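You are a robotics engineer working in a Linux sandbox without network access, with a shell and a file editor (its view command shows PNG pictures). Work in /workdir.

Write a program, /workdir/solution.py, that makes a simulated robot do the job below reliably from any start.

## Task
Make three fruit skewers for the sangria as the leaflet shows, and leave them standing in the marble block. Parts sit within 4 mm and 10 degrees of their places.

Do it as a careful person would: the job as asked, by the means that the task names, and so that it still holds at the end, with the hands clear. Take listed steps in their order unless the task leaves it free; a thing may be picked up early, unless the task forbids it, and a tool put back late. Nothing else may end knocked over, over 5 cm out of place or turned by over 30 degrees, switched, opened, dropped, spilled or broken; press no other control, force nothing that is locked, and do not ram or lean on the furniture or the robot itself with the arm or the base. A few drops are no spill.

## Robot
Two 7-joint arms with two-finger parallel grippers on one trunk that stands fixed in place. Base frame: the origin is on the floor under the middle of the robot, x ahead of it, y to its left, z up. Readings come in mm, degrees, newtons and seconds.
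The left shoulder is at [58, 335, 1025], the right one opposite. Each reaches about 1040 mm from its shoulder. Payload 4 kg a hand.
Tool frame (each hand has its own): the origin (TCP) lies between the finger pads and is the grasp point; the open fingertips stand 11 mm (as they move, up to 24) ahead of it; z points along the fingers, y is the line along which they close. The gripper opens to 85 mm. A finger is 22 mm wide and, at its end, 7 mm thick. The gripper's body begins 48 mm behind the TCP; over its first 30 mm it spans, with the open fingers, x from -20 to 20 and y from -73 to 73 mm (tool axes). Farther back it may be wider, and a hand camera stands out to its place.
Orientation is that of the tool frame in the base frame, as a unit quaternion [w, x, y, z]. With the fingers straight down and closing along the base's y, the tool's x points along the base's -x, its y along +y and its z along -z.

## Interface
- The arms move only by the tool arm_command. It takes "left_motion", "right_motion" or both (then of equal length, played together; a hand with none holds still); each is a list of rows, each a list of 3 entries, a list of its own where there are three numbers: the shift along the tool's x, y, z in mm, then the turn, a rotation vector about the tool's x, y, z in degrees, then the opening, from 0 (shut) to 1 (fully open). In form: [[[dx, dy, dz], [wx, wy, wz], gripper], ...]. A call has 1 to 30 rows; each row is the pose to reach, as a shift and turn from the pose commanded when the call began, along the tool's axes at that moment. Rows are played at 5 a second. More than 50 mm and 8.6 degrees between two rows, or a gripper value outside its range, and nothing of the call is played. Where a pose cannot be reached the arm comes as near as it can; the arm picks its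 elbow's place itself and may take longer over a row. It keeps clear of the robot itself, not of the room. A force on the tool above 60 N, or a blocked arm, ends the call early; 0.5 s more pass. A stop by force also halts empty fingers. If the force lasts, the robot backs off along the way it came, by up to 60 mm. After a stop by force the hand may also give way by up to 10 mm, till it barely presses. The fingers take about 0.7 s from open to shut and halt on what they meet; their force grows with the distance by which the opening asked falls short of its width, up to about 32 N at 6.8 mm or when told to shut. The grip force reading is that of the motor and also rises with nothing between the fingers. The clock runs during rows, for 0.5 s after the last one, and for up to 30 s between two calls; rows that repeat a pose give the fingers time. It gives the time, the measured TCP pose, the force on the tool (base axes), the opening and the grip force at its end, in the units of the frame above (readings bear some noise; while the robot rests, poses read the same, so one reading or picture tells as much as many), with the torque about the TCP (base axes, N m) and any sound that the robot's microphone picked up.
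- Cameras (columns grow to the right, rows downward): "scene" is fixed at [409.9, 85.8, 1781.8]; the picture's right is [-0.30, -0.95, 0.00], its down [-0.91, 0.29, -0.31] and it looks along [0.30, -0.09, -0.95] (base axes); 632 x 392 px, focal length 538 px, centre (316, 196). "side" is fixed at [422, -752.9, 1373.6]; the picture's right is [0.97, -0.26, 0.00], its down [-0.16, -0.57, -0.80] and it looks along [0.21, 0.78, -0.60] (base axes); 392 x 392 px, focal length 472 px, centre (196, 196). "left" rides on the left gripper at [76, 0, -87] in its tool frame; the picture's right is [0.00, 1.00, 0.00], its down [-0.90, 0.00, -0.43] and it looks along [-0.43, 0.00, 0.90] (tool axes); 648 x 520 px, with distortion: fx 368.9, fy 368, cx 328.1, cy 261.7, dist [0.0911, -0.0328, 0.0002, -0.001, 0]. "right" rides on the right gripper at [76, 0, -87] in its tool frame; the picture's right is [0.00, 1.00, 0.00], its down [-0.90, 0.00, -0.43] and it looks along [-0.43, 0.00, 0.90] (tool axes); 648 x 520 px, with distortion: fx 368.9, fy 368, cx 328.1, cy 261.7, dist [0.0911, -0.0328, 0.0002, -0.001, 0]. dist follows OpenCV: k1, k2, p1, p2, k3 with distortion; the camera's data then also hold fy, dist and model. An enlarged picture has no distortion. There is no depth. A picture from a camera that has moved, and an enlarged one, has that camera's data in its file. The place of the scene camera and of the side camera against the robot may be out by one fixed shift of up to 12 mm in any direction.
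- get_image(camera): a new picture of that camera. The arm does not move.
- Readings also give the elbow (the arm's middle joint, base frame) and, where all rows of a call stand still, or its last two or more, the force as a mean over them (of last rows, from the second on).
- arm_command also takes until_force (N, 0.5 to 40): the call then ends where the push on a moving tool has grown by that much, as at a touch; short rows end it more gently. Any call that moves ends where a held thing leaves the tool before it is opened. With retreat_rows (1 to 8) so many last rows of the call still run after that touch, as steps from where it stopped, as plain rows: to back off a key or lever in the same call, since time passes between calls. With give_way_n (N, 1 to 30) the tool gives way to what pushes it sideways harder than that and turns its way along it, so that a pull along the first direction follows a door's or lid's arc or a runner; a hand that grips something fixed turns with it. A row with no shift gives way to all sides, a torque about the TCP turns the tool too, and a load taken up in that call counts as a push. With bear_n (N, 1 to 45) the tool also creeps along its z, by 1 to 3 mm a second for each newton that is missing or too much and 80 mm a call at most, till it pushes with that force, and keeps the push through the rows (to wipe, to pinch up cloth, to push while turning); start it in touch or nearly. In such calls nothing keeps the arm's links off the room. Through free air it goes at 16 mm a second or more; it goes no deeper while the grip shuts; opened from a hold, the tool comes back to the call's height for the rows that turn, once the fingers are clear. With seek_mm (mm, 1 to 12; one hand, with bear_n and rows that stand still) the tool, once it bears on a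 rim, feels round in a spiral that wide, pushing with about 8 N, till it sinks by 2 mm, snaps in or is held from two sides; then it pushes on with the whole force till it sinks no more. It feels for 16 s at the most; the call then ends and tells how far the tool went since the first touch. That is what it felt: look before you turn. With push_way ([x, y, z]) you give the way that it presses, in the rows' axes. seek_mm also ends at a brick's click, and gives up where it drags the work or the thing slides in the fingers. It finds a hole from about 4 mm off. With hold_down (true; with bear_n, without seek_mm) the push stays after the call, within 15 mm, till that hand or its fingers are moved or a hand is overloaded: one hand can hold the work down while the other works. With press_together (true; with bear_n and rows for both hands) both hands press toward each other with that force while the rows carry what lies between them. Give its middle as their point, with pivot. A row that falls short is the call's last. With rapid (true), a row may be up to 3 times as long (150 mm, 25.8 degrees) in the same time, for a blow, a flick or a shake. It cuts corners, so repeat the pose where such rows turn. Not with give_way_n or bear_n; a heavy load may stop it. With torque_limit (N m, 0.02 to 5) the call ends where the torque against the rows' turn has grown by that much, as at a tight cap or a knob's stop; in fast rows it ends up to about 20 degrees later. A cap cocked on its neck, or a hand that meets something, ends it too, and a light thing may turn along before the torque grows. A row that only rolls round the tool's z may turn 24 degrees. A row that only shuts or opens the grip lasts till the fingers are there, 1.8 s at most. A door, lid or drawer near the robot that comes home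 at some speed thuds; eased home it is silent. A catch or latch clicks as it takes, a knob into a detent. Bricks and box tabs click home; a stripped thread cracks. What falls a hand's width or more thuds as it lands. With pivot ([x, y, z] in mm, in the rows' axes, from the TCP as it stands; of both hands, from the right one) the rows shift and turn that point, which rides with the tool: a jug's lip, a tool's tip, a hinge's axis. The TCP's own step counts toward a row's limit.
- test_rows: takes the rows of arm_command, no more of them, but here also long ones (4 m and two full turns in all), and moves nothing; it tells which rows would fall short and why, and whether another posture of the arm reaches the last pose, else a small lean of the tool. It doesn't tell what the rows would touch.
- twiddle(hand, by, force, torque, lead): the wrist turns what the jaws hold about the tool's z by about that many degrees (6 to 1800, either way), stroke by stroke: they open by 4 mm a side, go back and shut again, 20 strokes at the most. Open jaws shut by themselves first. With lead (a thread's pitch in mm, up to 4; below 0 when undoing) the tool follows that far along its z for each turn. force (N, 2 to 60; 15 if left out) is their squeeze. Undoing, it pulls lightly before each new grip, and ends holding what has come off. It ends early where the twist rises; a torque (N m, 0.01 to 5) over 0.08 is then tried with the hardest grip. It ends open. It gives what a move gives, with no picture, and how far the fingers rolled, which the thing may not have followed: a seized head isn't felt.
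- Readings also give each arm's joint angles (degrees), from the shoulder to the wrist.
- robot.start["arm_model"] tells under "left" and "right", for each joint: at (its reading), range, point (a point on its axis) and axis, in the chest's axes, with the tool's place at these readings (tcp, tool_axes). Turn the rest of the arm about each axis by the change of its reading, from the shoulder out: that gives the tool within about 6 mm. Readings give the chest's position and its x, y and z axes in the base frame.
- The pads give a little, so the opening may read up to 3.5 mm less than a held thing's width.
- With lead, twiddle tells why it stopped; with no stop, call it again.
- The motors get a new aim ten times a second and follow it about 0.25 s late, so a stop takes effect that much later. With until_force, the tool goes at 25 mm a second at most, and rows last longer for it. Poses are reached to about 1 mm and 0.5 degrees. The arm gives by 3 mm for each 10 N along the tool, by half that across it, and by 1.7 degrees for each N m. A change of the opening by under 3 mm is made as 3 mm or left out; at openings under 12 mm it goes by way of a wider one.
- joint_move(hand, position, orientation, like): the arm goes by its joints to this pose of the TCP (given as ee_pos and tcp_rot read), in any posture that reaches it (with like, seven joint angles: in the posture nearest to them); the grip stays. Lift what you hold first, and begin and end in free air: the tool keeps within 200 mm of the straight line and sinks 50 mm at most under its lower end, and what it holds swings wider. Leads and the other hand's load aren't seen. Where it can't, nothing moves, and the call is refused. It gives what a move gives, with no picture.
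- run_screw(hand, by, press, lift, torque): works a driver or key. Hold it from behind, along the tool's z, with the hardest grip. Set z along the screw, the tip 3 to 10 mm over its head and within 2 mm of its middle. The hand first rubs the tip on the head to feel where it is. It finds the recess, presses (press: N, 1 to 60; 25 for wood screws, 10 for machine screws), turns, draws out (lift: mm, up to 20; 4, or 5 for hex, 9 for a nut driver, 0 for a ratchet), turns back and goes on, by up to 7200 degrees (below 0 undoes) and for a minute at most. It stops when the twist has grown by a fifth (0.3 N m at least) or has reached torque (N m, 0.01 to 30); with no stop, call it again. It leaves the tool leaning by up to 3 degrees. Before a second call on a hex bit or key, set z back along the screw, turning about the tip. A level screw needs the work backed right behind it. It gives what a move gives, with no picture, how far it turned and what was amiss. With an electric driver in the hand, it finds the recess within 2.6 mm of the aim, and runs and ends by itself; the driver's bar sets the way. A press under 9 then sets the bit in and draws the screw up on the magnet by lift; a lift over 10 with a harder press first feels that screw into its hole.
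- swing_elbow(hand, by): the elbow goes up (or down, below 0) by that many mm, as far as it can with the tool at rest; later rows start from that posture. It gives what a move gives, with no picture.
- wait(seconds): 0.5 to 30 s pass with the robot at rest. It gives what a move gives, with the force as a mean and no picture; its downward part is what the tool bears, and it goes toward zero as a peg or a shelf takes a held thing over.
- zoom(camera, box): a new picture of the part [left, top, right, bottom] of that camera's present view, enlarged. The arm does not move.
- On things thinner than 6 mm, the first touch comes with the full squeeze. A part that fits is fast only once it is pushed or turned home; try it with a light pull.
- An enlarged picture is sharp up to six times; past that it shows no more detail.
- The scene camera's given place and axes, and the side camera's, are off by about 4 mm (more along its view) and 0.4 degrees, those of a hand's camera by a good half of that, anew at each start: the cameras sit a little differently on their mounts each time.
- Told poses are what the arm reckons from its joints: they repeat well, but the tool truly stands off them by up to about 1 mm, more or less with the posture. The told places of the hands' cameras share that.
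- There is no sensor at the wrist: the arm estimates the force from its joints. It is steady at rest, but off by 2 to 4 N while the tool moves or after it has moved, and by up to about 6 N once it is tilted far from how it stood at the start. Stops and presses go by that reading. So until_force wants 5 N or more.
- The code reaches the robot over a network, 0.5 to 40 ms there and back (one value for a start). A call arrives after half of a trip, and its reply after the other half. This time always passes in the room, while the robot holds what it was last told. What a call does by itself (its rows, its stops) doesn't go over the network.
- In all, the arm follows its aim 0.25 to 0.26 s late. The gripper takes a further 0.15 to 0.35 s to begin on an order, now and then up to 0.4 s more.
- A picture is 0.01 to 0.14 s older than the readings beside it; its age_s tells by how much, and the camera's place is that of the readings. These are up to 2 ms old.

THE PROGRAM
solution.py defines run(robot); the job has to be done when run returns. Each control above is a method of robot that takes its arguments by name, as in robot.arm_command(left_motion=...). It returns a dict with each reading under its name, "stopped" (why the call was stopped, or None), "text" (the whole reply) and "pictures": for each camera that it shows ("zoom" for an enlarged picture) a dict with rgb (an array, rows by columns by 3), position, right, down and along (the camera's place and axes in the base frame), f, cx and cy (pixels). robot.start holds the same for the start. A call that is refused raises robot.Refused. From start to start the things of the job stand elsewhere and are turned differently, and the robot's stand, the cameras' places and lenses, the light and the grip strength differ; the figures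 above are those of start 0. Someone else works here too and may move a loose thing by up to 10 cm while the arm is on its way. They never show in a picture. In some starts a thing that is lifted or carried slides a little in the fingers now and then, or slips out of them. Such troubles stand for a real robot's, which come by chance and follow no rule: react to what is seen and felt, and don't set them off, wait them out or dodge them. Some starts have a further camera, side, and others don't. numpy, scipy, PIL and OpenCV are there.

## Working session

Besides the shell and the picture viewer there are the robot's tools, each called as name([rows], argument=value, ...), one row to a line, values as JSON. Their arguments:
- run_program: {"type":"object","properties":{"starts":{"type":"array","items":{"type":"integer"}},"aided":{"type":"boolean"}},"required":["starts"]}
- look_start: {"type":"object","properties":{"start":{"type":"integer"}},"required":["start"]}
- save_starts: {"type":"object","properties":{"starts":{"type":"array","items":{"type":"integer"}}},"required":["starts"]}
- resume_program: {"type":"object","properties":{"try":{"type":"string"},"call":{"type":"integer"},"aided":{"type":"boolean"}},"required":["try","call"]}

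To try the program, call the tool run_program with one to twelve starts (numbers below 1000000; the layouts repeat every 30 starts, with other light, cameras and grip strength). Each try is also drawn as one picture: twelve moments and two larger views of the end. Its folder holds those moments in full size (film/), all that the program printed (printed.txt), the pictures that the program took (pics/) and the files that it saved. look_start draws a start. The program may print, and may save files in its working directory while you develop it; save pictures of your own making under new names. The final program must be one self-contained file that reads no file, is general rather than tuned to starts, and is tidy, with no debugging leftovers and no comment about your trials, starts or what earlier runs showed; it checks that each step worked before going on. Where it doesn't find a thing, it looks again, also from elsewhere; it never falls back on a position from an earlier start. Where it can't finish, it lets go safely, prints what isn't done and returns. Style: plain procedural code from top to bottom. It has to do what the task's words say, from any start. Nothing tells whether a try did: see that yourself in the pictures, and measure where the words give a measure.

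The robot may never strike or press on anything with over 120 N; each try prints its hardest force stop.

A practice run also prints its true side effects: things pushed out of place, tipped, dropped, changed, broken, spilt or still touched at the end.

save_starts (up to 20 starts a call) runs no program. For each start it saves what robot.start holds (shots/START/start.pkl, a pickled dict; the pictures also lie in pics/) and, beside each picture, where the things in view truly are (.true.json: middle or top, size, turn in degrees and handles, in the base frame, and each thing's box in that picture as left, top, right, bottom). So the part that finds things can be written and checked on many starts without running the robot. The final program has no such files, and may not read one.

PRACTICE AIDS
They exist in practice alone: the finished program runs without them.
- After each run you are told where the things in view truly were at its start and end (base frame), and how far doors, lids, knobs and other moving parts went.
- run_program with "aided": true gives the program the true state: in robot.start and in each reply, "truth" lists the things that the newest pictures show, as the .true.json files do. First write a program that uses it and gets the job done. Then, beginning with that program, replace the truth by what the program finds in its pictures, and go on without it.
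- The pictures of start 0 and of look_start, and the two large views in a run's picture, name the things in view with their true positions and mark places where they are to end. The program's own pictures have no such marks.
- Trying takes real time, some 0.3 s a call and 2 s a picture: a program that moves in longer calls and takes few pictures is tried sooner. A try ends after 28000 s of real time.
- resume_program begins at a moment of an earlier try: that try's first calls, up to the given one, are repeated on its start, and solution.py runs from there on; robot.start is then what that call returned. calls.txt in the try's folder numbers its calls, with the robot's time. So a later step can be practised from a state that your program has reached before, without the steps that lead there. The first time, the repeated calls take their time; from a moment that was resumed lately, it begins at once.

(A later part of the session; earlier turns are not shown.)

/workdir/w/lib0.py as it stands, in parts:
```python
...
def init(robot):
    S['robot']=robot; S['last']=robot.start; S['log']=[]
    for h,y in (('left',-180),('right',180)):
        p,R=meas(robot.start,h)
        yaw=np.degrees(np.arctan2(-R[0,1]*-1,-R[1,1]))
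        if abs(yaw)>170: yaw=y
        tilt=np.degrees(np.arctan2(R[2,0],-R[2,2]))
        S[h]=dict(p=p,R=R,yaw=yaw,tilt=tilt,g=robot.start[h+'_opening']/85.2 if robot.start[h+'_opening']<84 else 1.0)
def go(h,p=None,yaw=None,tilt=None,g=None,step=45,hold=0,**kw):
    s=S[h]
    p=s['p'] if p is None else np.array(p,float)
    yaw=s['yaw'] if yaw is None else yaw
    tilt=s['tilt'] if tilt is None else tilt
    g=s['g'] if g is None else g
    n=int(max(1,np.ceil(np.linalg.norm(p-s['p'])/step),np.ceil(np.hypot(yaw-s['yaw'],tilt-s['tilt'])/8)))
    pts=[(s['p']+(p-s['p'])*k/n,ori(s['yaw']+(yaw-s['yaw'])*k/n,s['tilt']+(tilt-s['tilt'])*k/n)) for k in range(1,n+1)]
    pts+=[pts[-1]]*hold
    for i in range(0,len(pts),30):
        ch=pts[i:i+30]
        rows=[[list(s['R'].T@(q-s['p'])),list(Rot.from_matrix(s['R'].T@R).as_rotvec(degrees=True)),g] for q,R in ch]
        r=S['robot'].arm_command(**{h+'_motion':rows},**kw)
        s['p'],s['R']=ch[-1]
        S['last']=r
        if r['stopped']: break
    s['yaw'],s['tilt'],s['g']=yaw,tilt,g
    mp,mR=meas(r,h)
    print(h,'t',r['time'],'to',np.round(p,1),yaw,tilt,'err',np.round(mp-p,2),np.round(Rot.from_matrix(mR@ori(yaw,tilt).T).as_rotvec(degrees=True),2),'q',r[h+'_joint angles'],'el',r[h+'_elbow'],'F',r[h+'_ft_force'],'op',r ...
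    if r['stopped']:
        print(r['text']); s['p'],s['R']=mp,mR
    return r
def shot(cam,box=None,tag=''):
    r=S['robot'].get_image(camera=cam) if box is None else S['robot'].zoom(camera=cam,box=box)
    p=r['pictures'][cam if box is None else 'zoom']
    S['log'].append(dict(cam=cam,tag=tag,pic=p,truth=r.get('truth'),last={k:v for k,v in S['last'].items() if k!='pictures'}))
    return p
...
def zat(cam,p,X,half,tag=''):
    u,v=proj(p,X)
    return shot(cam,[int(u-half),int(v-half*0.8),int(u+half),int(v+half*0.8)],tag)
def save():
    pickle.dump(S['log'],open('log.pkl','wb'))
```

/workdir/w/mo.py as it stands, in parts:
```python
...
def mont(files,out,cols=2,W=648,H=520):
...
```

View /workdir/w/o1.png

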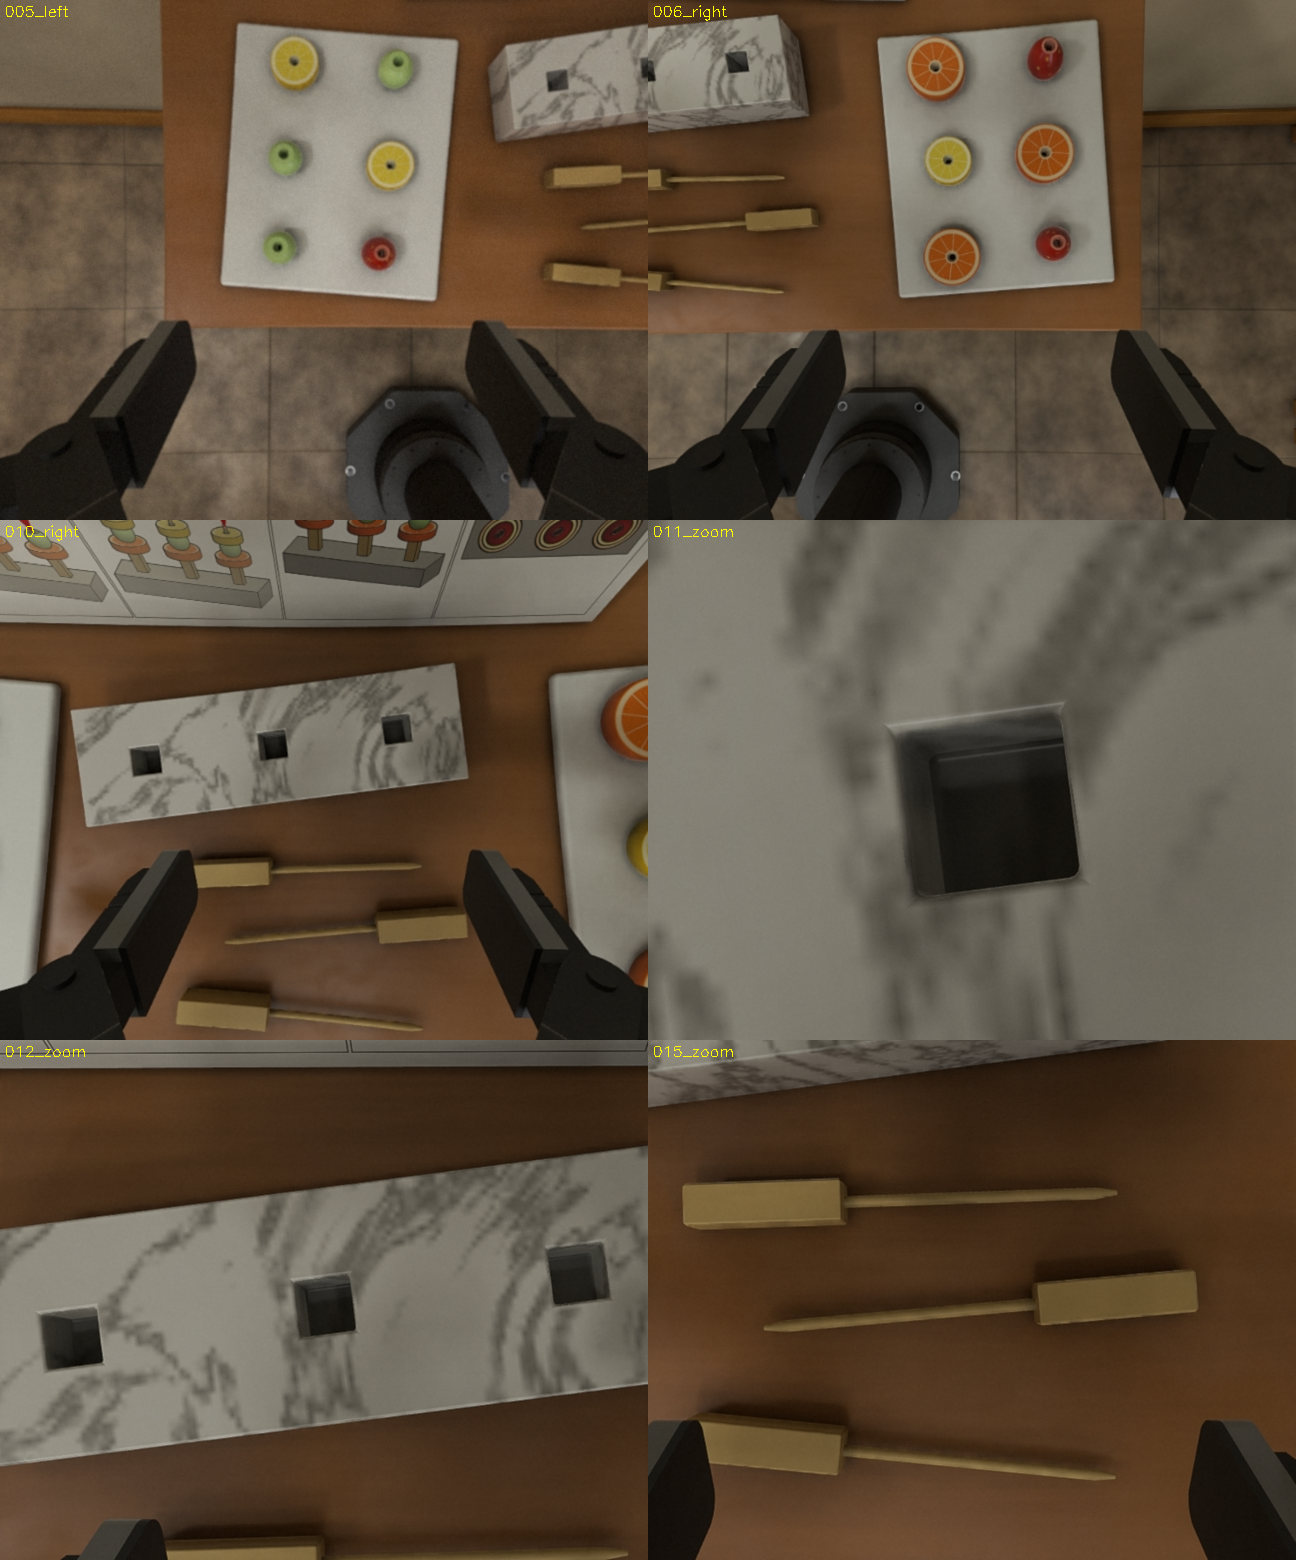

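View /workdir/w/o2.png

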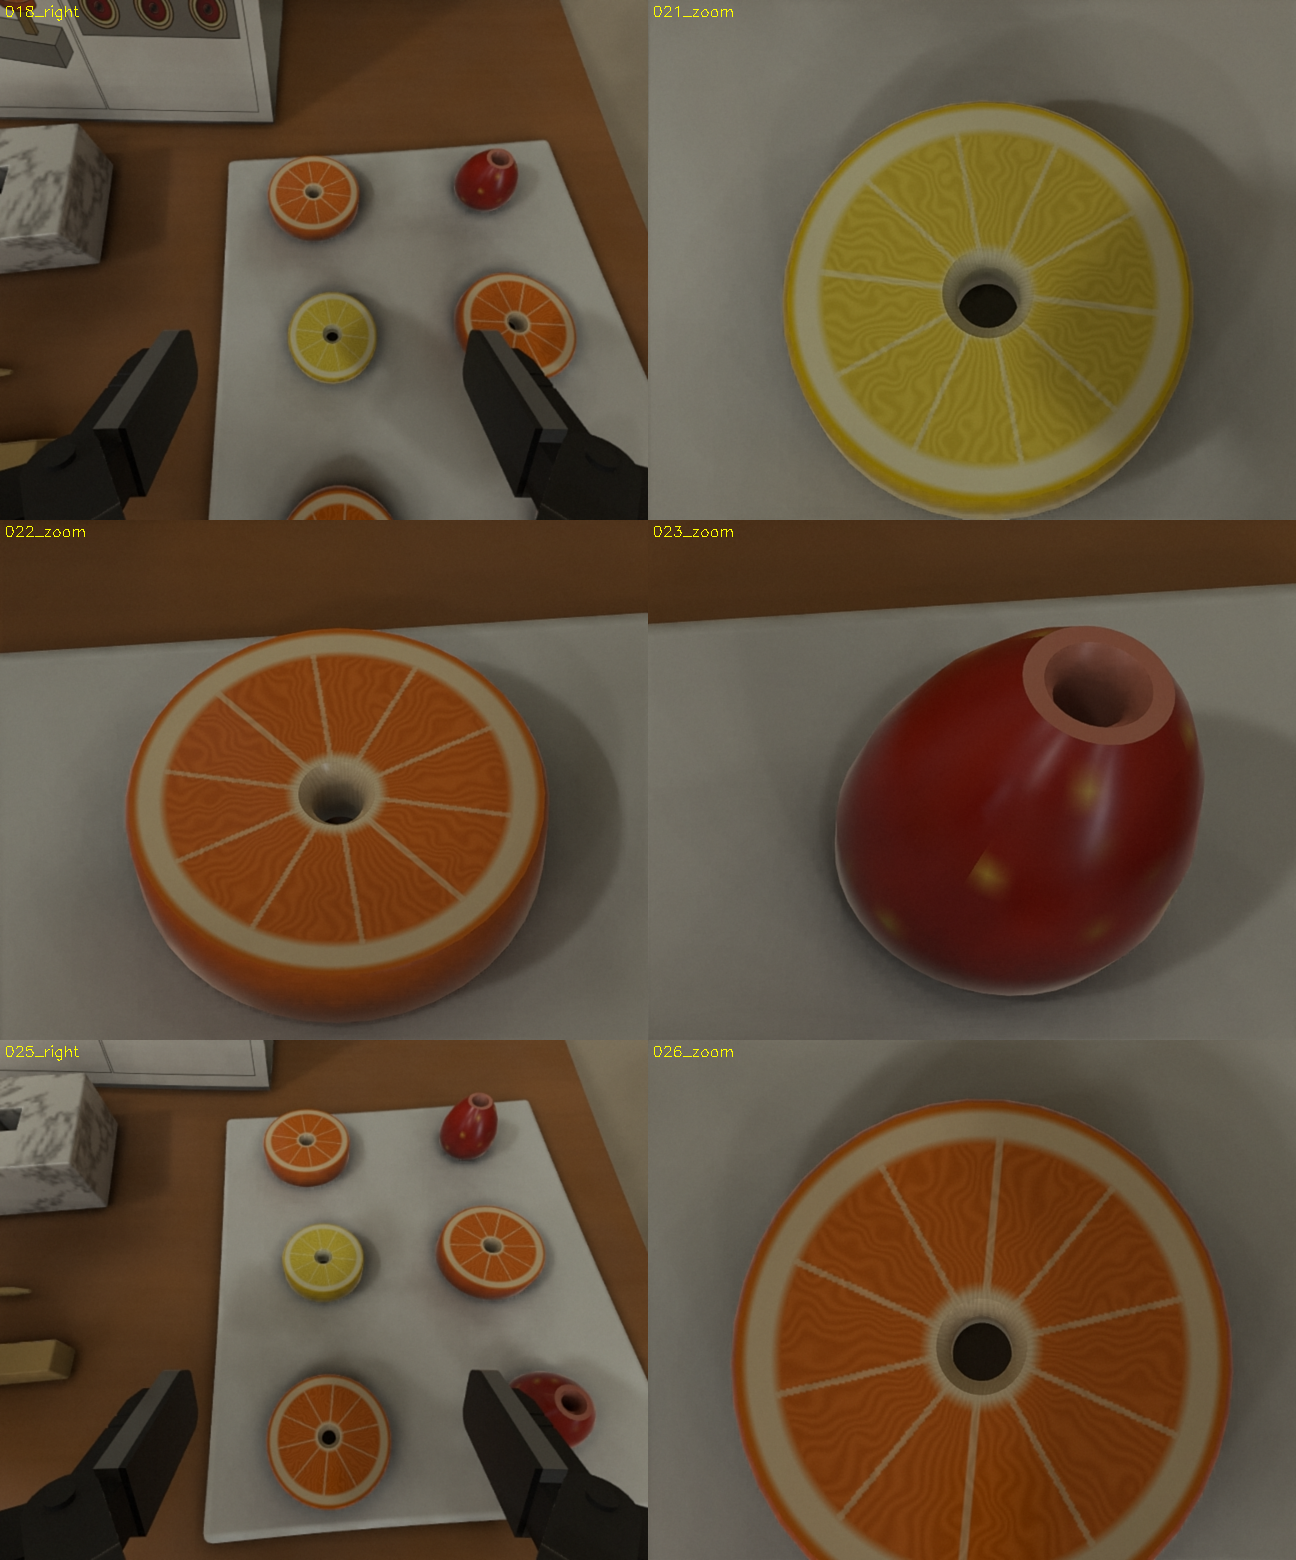

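View /workdir/w/o3.png

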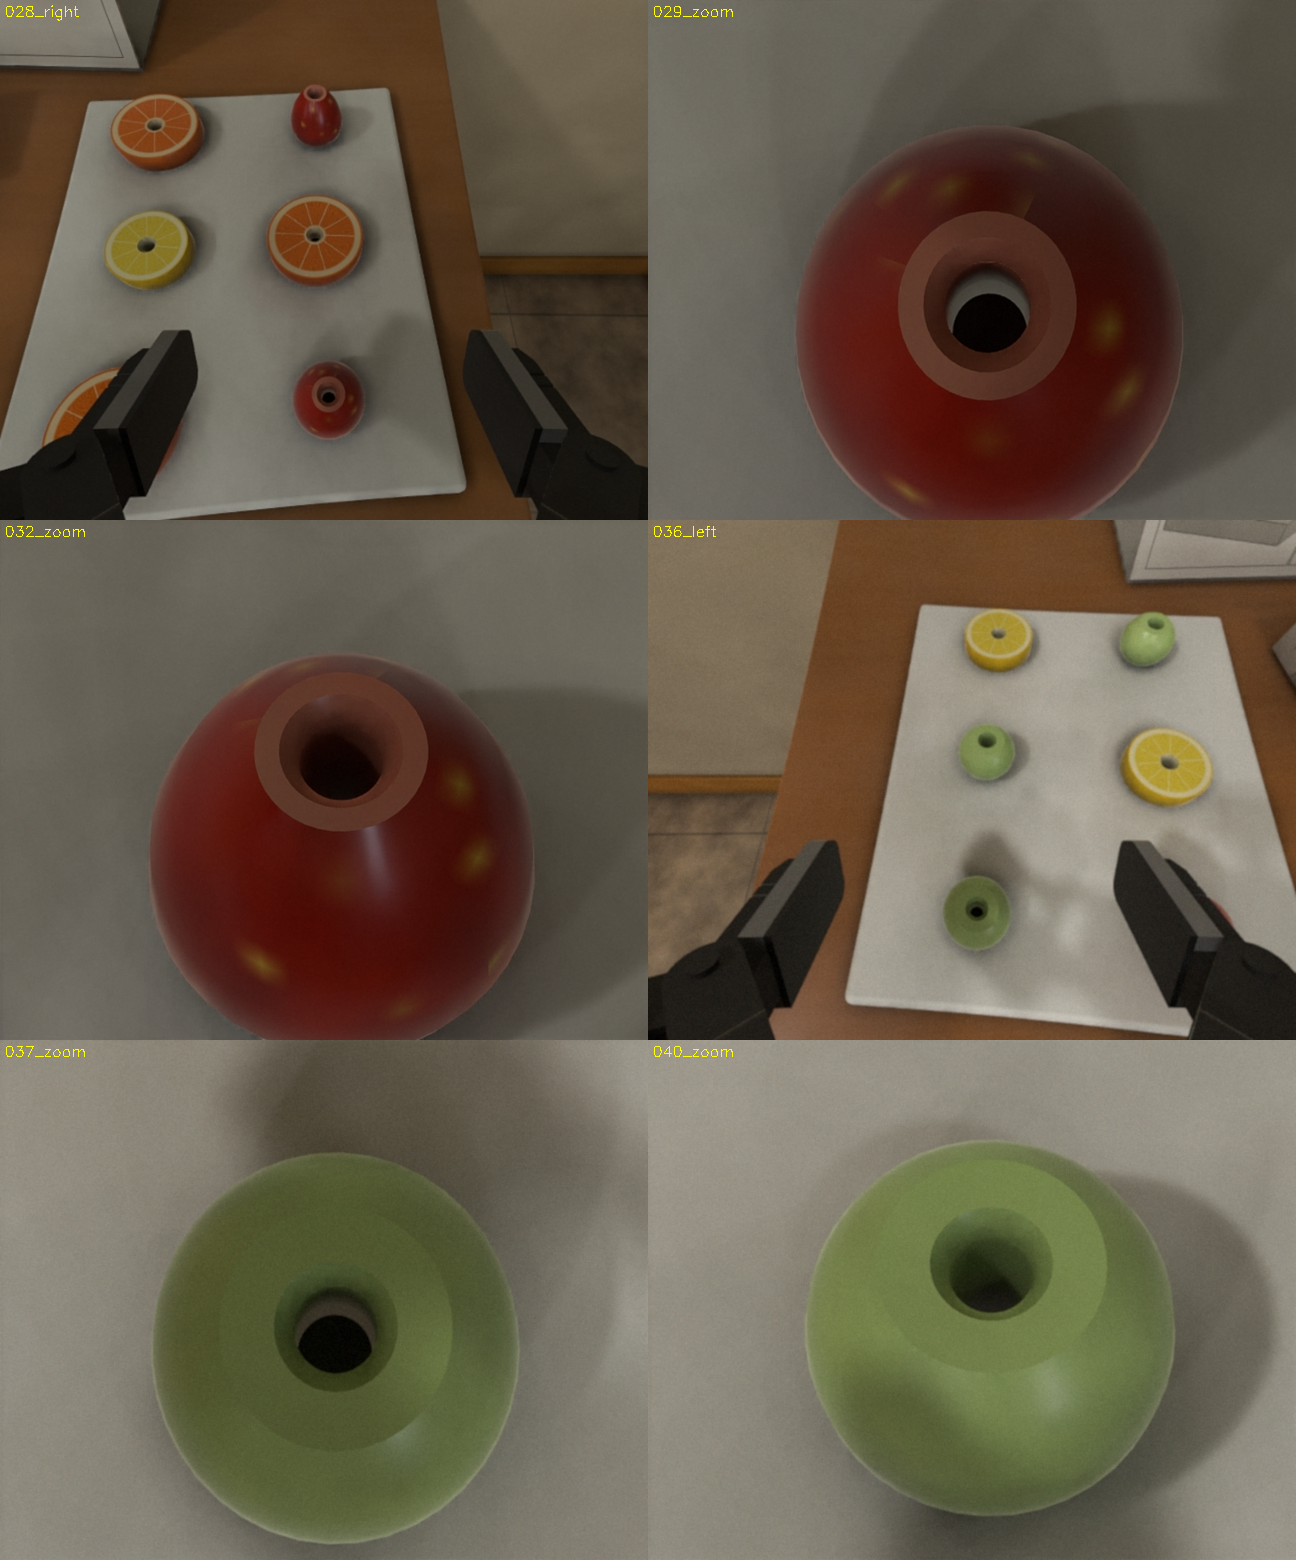

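View /workdir/w/o.png

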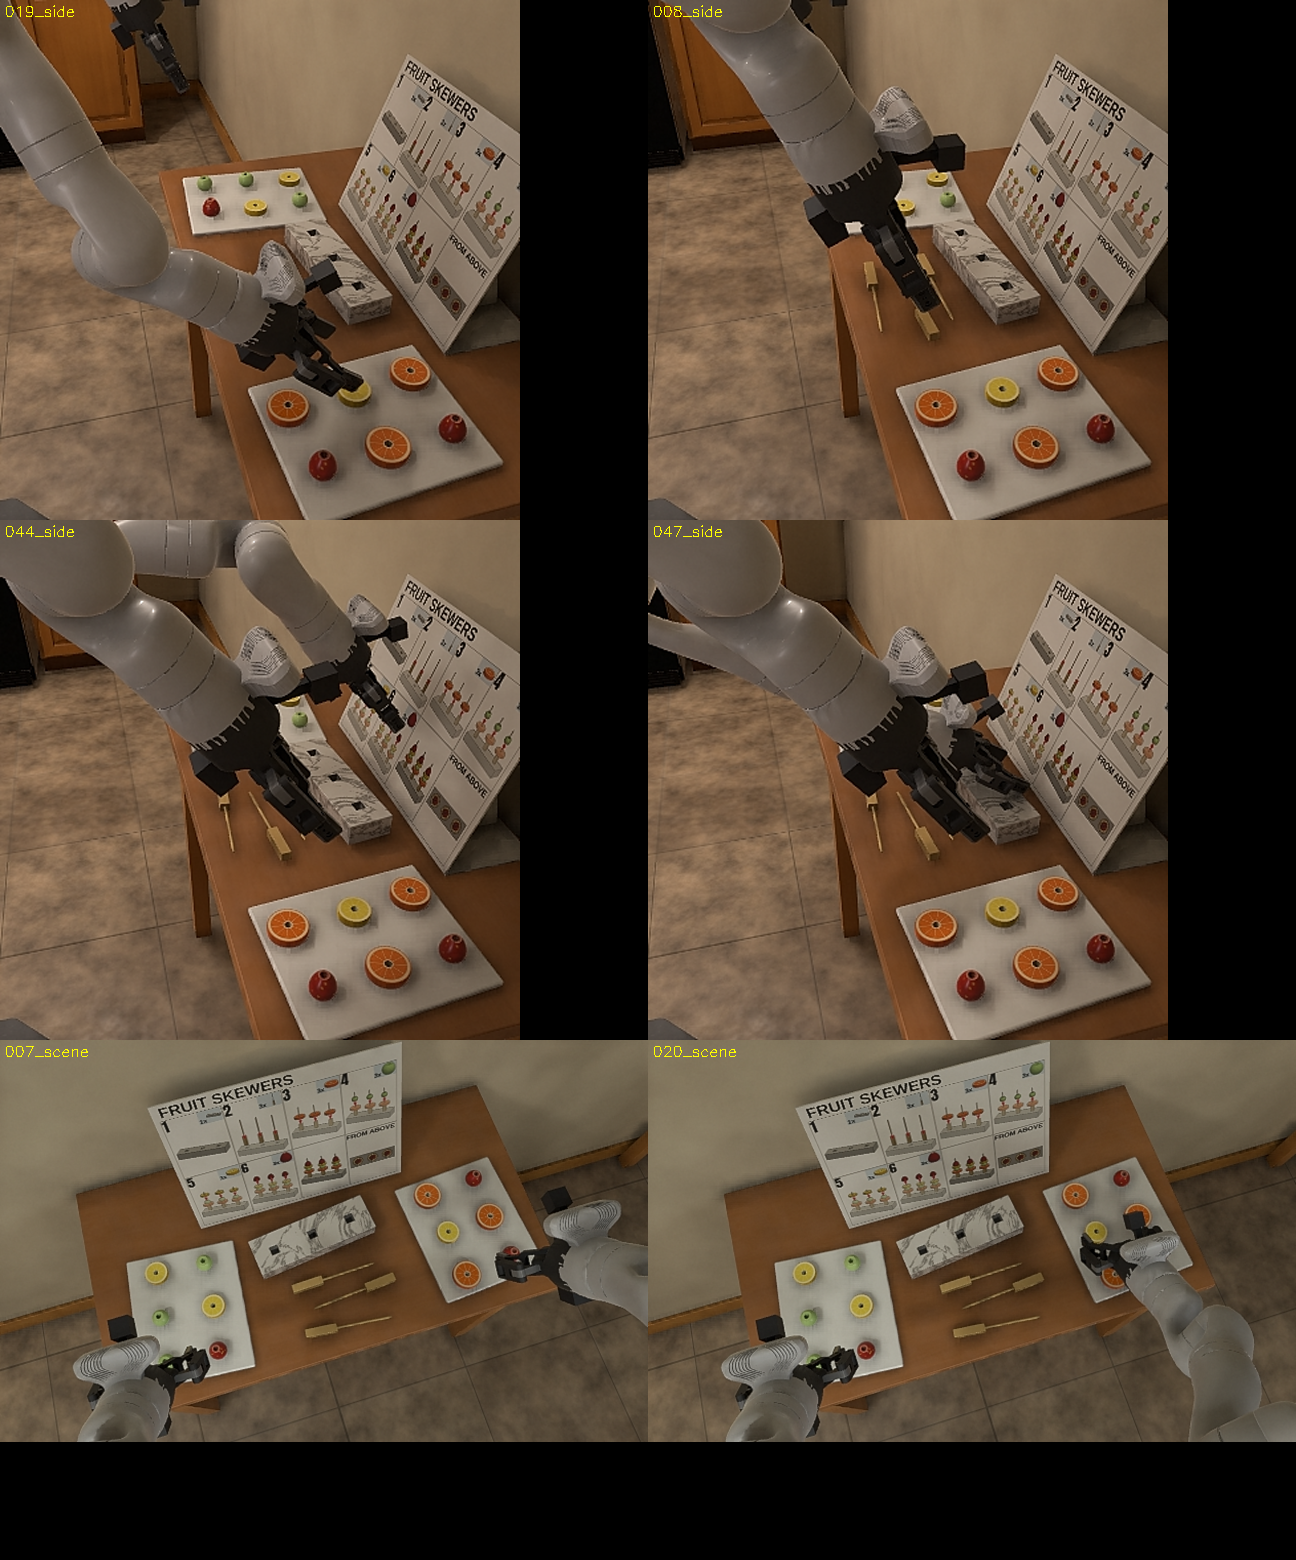

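```bash
cd /workdir; cat > w/me.py <<'E'
import json,numpy as np,cv2
d='runs/003_start0/pics/'
def cam(n):
    c=json.load(open(d+n+'.json')); return {k:(np.array(v) if isinstance(v,list) else v) for k,v in c.items()}
def ray(c,u,v): return c['along']+c['right']*(u-c['cx'])/c['f']+c['down']*(v-c['cy'])/c.get('fy',c['f'])
def at(c,u,v,z):
    r=ray(c,u,v); return c['position']+r*(z-c['position'][2])/r[2]
def ortho(n,ctr,z,half,s):
    c=cam(n); im=cv2.imread(d+n+'.png')
    N=int(2*half*s); g=(np.arange(N)-N/2+.5)/s
    X=np.stack([ctr[0]-g[:,None]+0*g[None,:],ctr[1]-g[None,:]+0*g[:,None],np.full((N,N),z)],-1)-c['position']
    u=c['cx']+c['f']*(X@c['right'])/(X@c['along']); v=c['cy']+c['f']*(X@c['down'])/(X@c['along'])
    return cv2.remap(im,u.astype('f'),v.astype('f'),cv2.INTER_CUBIC)
if __name__=='__main__':
    c=cam('011_zoom'); print(c)
    for n,P,z in [('011_zoom',[(238,204),(418,182),(438,363),(260,385)],778),('011_zoom',[(246,212),(412,191),(433,357),(268,378)],777),
       ('012_zoom',[(70,298),(324,264),(577,232)],778),
       ('015_zoom',[(35,146),(193,139),(195,180),(35,187)],756),('015_zoom',[(198,162),(470,152)],748),('015_zoom',[(300,152),(300,164)],748),
       ('021_zoom',[(295,295),(385,295)],761),('021_zoom',[(308,305),(372,305)],752),('021_zoom',[(136,305),(545,305)],759),
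       ('026_zoom',[(288,310),(380,310)],761),('026_zoom',[(303,312),(366,312)],755),('026_zoom',[(84,320),(584,320)],759),
       ('029_zoom',[(250,305),(429,305)],780),('029_zoom',[(275,305),(403,305)],780),('029_zoom',[(298,312),(382,312)],765),('029_zoom',[(148,330),(535,330)],759),
       ('037_zoom',[(220,290),(453,290)],774),('037_zoom',[(273,290),(398,290)],774),('037_zoom',[(295,296),(377,296)],762),('037_zoom',[(152,308),(519,308)],762)]:
        c=cam(n); Q=np.array([at(c,*p,z) for p in P]); print(n,z,np.round(Q.mean(0),1),np.round(np.linalg.norm(Q-np.roll(Q,-1,0),axis=1),2))
    o=ortho('011_zoom',at(cam('011_zoom'),338,283,778),778,15,30)
    cv2.imwrite('w/o.png',np.clip(o*1.6,0,255).astype('uint8'))
E
python3 w/me.py
```

```text
{'position': array([ 730.1,  -31.4, 1012. ]), 'right': array([-4.e-04, -1.e+00,  1.e-03]), 'down': array([-1.0e+00,  4.0e-04, -1.8e-03]), 'along': array([ 0.0018, -0.001 , -1.    ]), 'f': 2233.7, 'cx': 672.7, 'cy': 505.8, 'age_s': 0.026}
011_zoom 778 [753.8   3.4 778. ] [19.   19.08 18.79 19.1 ]
011_zoom 777 [753.8   3.4 777. ] [17.6  17.61 17.5  17.62]
012_zoom 778 [754.1   3.7 778. ] [ 79.04  78.72 157.75]
015_zoom 756 [667.4  39.2 756. ] [60.04 15.59 60.79 15.57]
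015_zoom 748 [670.9 -44.6 748. ] [106.59 106.59]
015_zoom 748 [670.5 -31.2 748. ] [4.7 4.7]
021_zoom 761 [ 685.4 -252.4  761. ] [9.71 9.71]
021_zoom 752 [ 686.4 -252.5  752. ] [7.23 7.23]
021_zoom 759 [ 684.8 -252.5  759. ] [44.51 44.51]
026_zoom 761 [ 593.7 -255.9  761. ] [9.97 9.97]
026_zoom 755 [ 593.9 -256.   755. ] [7.06 7.06]
026_zoom 759 [ 592.8 -255.9  759. ] [54.66 54.66]
029_zoom 780 [ 606.8 -351.   780. ] [13.84 13.84]
029_zoom 780 [ 606.8 -351.   780. ] [9.9 9.9]
029_zoom 765 [ 607.5 -351.   765. ] [7.08 7.08]
029_zoom 759 [ 606.5 -351.2  759. ] [33.6 33.6]
037_zoom 774 [601.3 324.2 774. ] [18.79 18.79]
037_zoom 774 [601.3 324.3 774. ] [10.08 10.08]
037_zoom 762 [602.  324.3 762. ] [7.07 7.07]
037_zoom 762 [601.1 324.3 762. ] [31.57 31.57]
```

View /workdir/w/o.png

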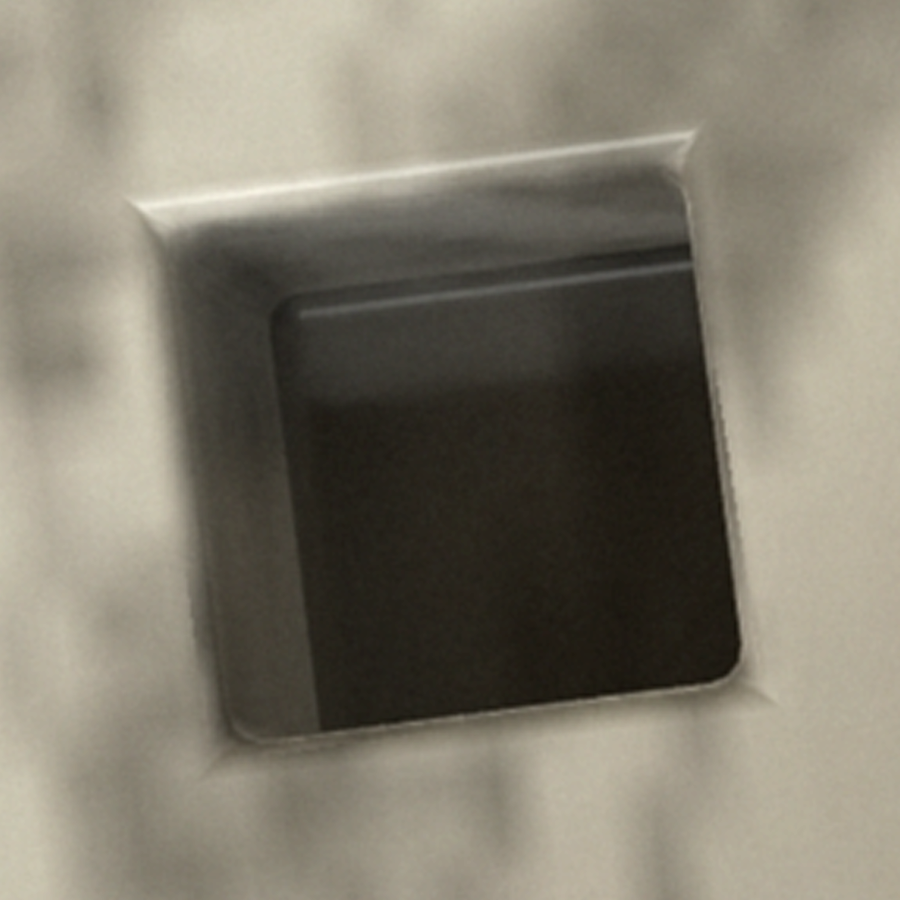

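```bash
cd /workdir; python3 - <<'E'
import pickle
for e in pickle.load(open('runs/003_start0/log.pkl','rb')):
    print(e['cam'],e['last']['time'],[t['centre'] for t in e['truth'] if t['name']=='melon ball'])
E
python3 - <<'E'
s=open('/workdir/w/lib0.py').read()
s=s.replace("""    if r['stopped']:
        print(r['text']); s['p'],s['R']=mp,mR""","""    if r['stopped'] or np.linalg.norm(mp-p)>4:
        print([l for l in r['text'].split('\\n') if not l.startswith(('left_','right_','chest','time'))]); s['p'],s['R']=mp,mR
        s['tilt']=np.degrees(np.arctan2(mR[2,0],-mR[2,2]))""")
open('/workdir/w/lib0.py','w').write(s)
E
cat > w/e2.py <<'E'
def run(robot):
    init(robot)
    go('left',[560,280,1000],0,25.5)
    go('right',[560,-280,1000],0,25.5)
    go('right',[620,-60,900],0,0)
    go('left',[620,250,900],-90,90)
    p=shot('left')
    zat('left',p,[620,-60,990],150)
    go('right',yaw=90,g=0.33,hold=4)
    zat('left',p,[620,-60,990],150)
    go('right',yaw=0,tilt=0)
    go('right',yaw=-90,g=0.65,hold=4)
    zat('left',p,[620,-60,990],150)
    go('right',yaw=0,g=1,hold=4)
    go('left',[560,280,1000],0,25.5)
    go('right',[740,0,850],0,68)
    print(robot.wait(seconds=1)['right_ee_pos'])
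    print(robot.wait(seconds=2)['right_ee_pos'])
    p=np.array([740,0,850.])
    for d in [(.3,0,0),(.3,0,0),(.3,0,0),(-.3,0,0),(-.3,0,0),(-.3,0,0),(-.3,0,0),(0,.3,0),(0,.3,0),(0,.3,0),(0,-.3,0),(0,-.3,0),(0,-.3,0),(0,-.3,0),(0,0,-10),(0,0,-10),(0,0,-10),(0,0,10),(0,0,-10)]:
        p=p+d
        go('right',p)
    go('right',[700,0,900])
    go('right',[500,-250,830],0,70)
    print(robot.wait(seconds=1)['text'])
    save()
E
cat w/lib0.py w/e2.py > solution.py
```

```text
left 10.5 [[604.0, 325.0, 761.0], [687.0, 319.0, 761.0], [767.0, 218.0, 761.0]]
right 10.5 [[604.0, 325.0, 761.0], [687.0, 319.0, 761.0], [767.0, 218.0, 761.0]]
scene 10.5 [[604.0, 325.0, 761.0], [687.0, 319.0, 761.0], [767.0, 218.0, 761.0]]
side 10.5 [[604.0, 325.0, 761.0], [687.0, 319.0, 761.0], [767.0, 218.0, 761.0]]
right 13.4 [[604.0, 325.0, 761.0], [687.0, 319.0, 761.0], [767.0, 218.0, 761.0]]
right 13.4 [[604.0, 325.0, 761.0], [687.0, 319.0, 761.0], [767.0, 218.0, 761.0]]
right 13.4 [[604.0, 325.0, 761.0], [687.0, 319.0, 761.0], [767.0, 218.0, 761.0]]
right 15.5 [[604.0, 325.0, 761.0], [687.0, 319.0, 761.0], [767.0, 218.0, 761.0]]
right 15.5 [[604.0, 325.0, 761.0], [687.0, 319.0, 761.0], [767.0, 218.0, 761.0]]
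right 17.5 [[604.0, 325.0, 761.0], [687.0, 319.0, 761.0], [767.0, 218.0, 761.0]]
side 17.5 [[604.0, 325.0, 761.0], [687.0, 319.0, 761.0], [767.0, 218.0, 761.0]]
scene 17.5 [[604.0, 325.0, 761.0], [687.0, 319.0, 761.0], [767.0, 218.0, 761.0]]
right 17.5 [[604.0, 325.0, 761.0], [687.0, 319.0, 761.0], [767.0, 218.0, 761.0]]
right 17.5 [[604.0, 325.0, 761.0], [687.0, 319.0, 761.0], [767.0, 218.0, 761.0]]
right 17.5 [[604.0, 325.0, 761.0], [687.0, 319.0, 761.0], [767.0, 218.0, 761.0]]
right 18.7 [[604.0, 325.0, 761.0], [687.0, 319.0, 761.0], [767.0, 218.0, 761.0]]
right 18.7 [[604.0, 325.0, 761.0], [687.0, 319.0, 761.0], [767.0, 218.0, 761.0]]
right 19.9 [[604.0, 325.0, 761.0], [687.0, 319.0, 761.0], [767.0, 218.0, 761.0]]
right 19.9 [[604.0, 325.0, 761.0], [687.0, 319.0, 761.0], [767.0, 218.0, 761.0]]
right 21.5 [[604.0, 325.0, 761.0], [687.0, 319.0, 761.0], [767.0, 218.0, 761.0]]
right 21.5 [[604.0, 325.0, 761.0], [687.0, 319.0, 761.0], [767.0, 218.0, 761.0]]
left 26.7 [[604.0, 325.0, 761.0], [687.0, 319.0, 761.0], [767.0, 218.0, 761.0]]
left 26.7 [[604.0, 325.0, 761.0], [687.0, 319.0, 761.0], [767.0, 218.0, 761.0]]
left 28.2 [[605.0, 324.0, 762.0], [687.0, 319.0, 761.0], [767.0, 218.0, 761.0]]
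left 28.2 [[610.0, 320.0, 762.0], [687.0, 319.0, 761.0], [767.0, 218.0, 761.0]]
side 33.7 [[653.0, 288.0, 761.0], [687.0, 319.0, 761.0], [767.0, 218.0, 761.0]]
left 33.7 [[653.0, 288.0, 761.0], [687.0, 319.0, 761.0], [767.0, 218.0, 761.0]]
side 35.2 [[653.0, 288.0, 761.0], [687.0, 319.0, 761.0], [767.0, 218.0, 761.0]]
left 35.2 [[653.0, 288.0, 761.0], [687.0, 319.0, 761.0], [767.0, 218.0, 761.0]]
scene 35.2 [[653.0, 288.0, 761.0], [687.0, 319.0, 761.0], [767.0, 218.0, 761.0]]
```

run_program(starts=[0], aided=true)

```text
start 0: the program crashed; ended at 16 s after 6 calls; force stops 0; side effects: none; picture: runs/004_start0/film.png
truly, at the start (base frame, mm): marble block middle [756.0, 5.0, 759.0], turned -83.0 degrees; bamboo skewer middle [573.0, -12.0, 748.0], turned 84.0 degrees; orange wheel middle [774.0, -240.0, 755.0], turned 45.0 degrees; melon ball middle [604.0, 325.0, 761.0], turned 151.0 degrees; lemon wheel middle [775.0, 310.0, 755.0], turned -20.0 degrees; cored strawberry middle [611.0, -350.0, 764.0], turned -105.0 degrees; bamboo skewer middle [630.0, -41.0, 748.0], turned -85.0 degrees; orange wheel middle [598.0, -255.0, 755.0], turned -5.0 degrees; melon ball middle [687.0, 319.0, 761.0], turned -43.0 degrees; lemon wheel middle [681.0, 221.0, 755.0], turned -86.0 degrees; cored strawberry middle [598.0, 232.0, 764.0], turned 130.0 degrees; bamboo skewer middle [672.0, -12.0, 748.0], turned 92.0 degrees; orange wheel middle [695.0, -342.0, 755.0], turned -20.0 degrees; melon ball middle [767.0, 218.0, 761.0], turned 103.0 degrees; lemon wheel middle [689.0, -251.0, 755.0], turned 83.0 degrees; cored strawberry middle [781.0, -341.0, 764.0], turned -110.0 degrees
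truly, at the end (base frame, mm): marble block middle [756.0, 5.0, 759.0], turned -83.0 degrees; bamboo skewer middle [573.0, -12.0, 748.0], turned 84.0 degrees; orange wheel middle [774.0, -240.0, 755.0], turned 45.0 degrees; melon ball middle [604.0, 325.0, 761.0], turned 151.0 degrees; lemon wheel middle [775.0, 310.0, 755.0], turned -20.0 degrees; cored strawberry middle [611.0, -350.0, 764.0], turned -105.0 degrees; bamboo skewer middle [630.0, -41.0, 748.0], turned -85.0 degrees; orange wheel middle [598.0, -255.0, 755.0], turned -5.0 degrees; melon ball middle [687.0, 319.0, 761.0], turned -43.0 degrees; lemon wheel middle [681.0, 221.0, 755.0], turned -86.0 degrees; cored strawberry middle [598.0, 232.0, 764.0], turned 130.0 degrees; bamboo skewer middle [672.0, -12.0, 748.0], turned 92.0 degrees; orange wheel middle [695.0, -342.0, 755.0], turned -20.0 degrees; melon ball middle [767.0, 218.0, 761.0], turned 103.0 degrees; lemon wheel middle [689.0, -251.0, 755.0], turned 83.0 degrees; cored strawberry middle [781.0, -341.0, 764.0], turned -110.0 degrees
left t 5.2 to [ 560.  280. 1000.] 0 25.5 err [0.  0.2 1.2] [-0.11 -0.27 -0.03] q [3.2, 13.2, -5.2, 106.3, 7.8, 35.1, -13.4] el [156.2, 330.1, 1435.1] F [1.3, 0.1, -1.8] op 85.2 0.0 None []
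right t 10.4 to [ 560. -280. 1000.] 0 25.5 err [-0.2  0.5  0.8] [-0.03 -0.04  0.11] q [-2.6, 13.8, -12.5, 105.8, 11.6, 35.9, -16.8] el [159.1, -340.0, 1434.0] F [-1.1, -2.5, 0.9] op 85.2 0.0 None []
right t 12.3 to [620. -60. 900.] 0 0 err [-0.2  0.7 -1. ] [ 0.    0.   -0.23] q [20.5, 50.4, -12.3, 56.6, 9.8, 73.9, -31.4] el [364.9, -222.0, 1294.0] F [-0.5, -1.5, 0.2] op 85.2 0.1 None []
left t 16.0 to [620. 250. 900.] -90 90 err [-0.1  0.2  0. ] [-0. -0. -0.] q [-49.1, 103.7, -88.5, 64.8, 9.5, 73.5, 97.5] el [320.0, 647.9, 931.9] F [1.2, 2.5, -3.6] op 85.2 0.0 None []
Traceback (most recent call last):
  File "solution.py", line 63, in run
    zat('left',p,[620,-60,990],150)
    ~~~^^^^^^^^^^^^^^^^^^^^^^^^^^^^
  File "solution.py", line 53, in zat
    return shot(cam,[int(u-half),int(v-half*0.8),int(u+half),int(v+half*0.8)],tag)
  File "solution.py", line 44, in shot
    r=S['robot'].get_image(camera=cam) if box is None else S['robot'].zoom(camera=cam,box=box)
                                                           ~~~~~~~~~~~~~~~^^^^^^^^^^^^^^^^^^^^
Refused: -50 is not a number from 0 to 520
```

```bash
cd /workdir; d=$(ls -d runs/* | tail -1); cat $d/printed.txt; ls $d/pics/*.png; python3 -c "
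import sys,glob; sys.path.insert(0,'w'); from mo import *
mont([np.clip(cv2.imread(f)*1.8,0,255).astype('uint8') for f in sorted(glob.glob('$d/pics/*.png'))[4:]],'w/o.png',2)"
```

```text
left t 5.2 to [ 560.  280. 1000.] 0 25.5 err [0.  0.2 1.2] [-0.11 -0.27 -0.03] q [3.2, 13.2, -5.2, 106.3, 7.8, 35.1, -13.4] el [156.2, 330.1, 1435.1] F [1.3, 0.1, -1.8] op 85.2 0.0 None []
right t 10.4 to [ 560. -280. 1000.] 0 25.5 err [-0.2  0.5  0.8] [-0.03 -0.04  0.11] q [-2.6, 13.8, -12.5, 105.8, 11.6, 35.9, -16.8] el [159.1, -340.0, 1434.0] F [-1.1, -2.5, 0.9] op 85.2 0.0 None []
right t 12.3 to [620. -60. 900.] 0 0 err [-0.2  0.7 -1. ] [ 0.    0.   -0.23] q [20.5, 50.4, -12.3, 56.6, 9.8, 73.9, -31.4] el [364.9, -222.0, 1294.0] F [-0.5, -1.5, 0.2] op 85.2 0.1 None []
left t 16.0 to [620. 250. 900.] -90 90 err [-0.1  0.2  0. ] [-0. -0. -0.] q [-49.1, 103.7, -88.5, 64.8, 9.5, 73.5, 97.5] el [320.0, 647.9, 931.9] F [1.2, 2.5, -3.6] op 85.2 0.0 None []
Traceback (most recent call last):
  File "solution.py", line 63, in run
    zat('left',p,[620,-60,990],150)
    ~~~^^^^^^^^^^^^^^^^^^^^^^^^^^^^
  File "solution.py", line 53, in zat
    return shot(cam,[int(u-half),int(v-half*0.8),int(u+half),int(v+half*0.8)],tag)
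  File "solution.py", line 44, in shot
    r=S['robot'].get_image(camera=cam) if box is None else S['robot'].zoom(camera=cam,box=box)
                                                           ~~~~~~~~~~~~~~~^^^^^^^^^^^^^^^^^^^^
Refused: -50 is not a number from 0 to 520
runs/004_start0/pics/000_left.png
runs/004_start0/pics/000_right.png
runs/004_start0/pics/000_scene.png
runs/004_start0/pics/000_side.png
runs/004_start0/pics/008_left.png
```

View /workdir/w/o.png

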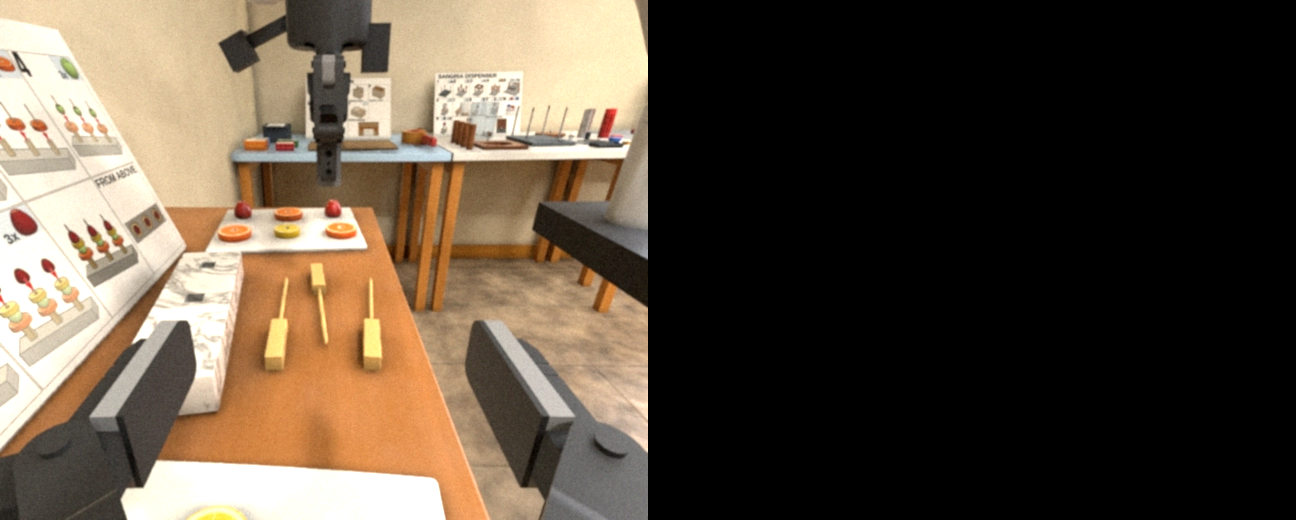

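```bash
cd /workdir; python3 - <<'E'
s=open('/workdir/w/lib0.py').read()
s=s.replace("""    return shot(cam,[int(u-half)""","""    H,W=p['rgb'].shape[:2]
    u=np.clip(u,half,W-half); v=np.clip(v,half*0.8,H-half*0.8)
    return shot(cam,[int(u-half)""")
open('/workdir/w/lib0.py','w').write(s)
E
sed -i 's/\[620,250,900\]/[620,250,935]/' w/e2.py; cat w/lib0.py w/e2.py > solution.py
```

```text
(no output)
```

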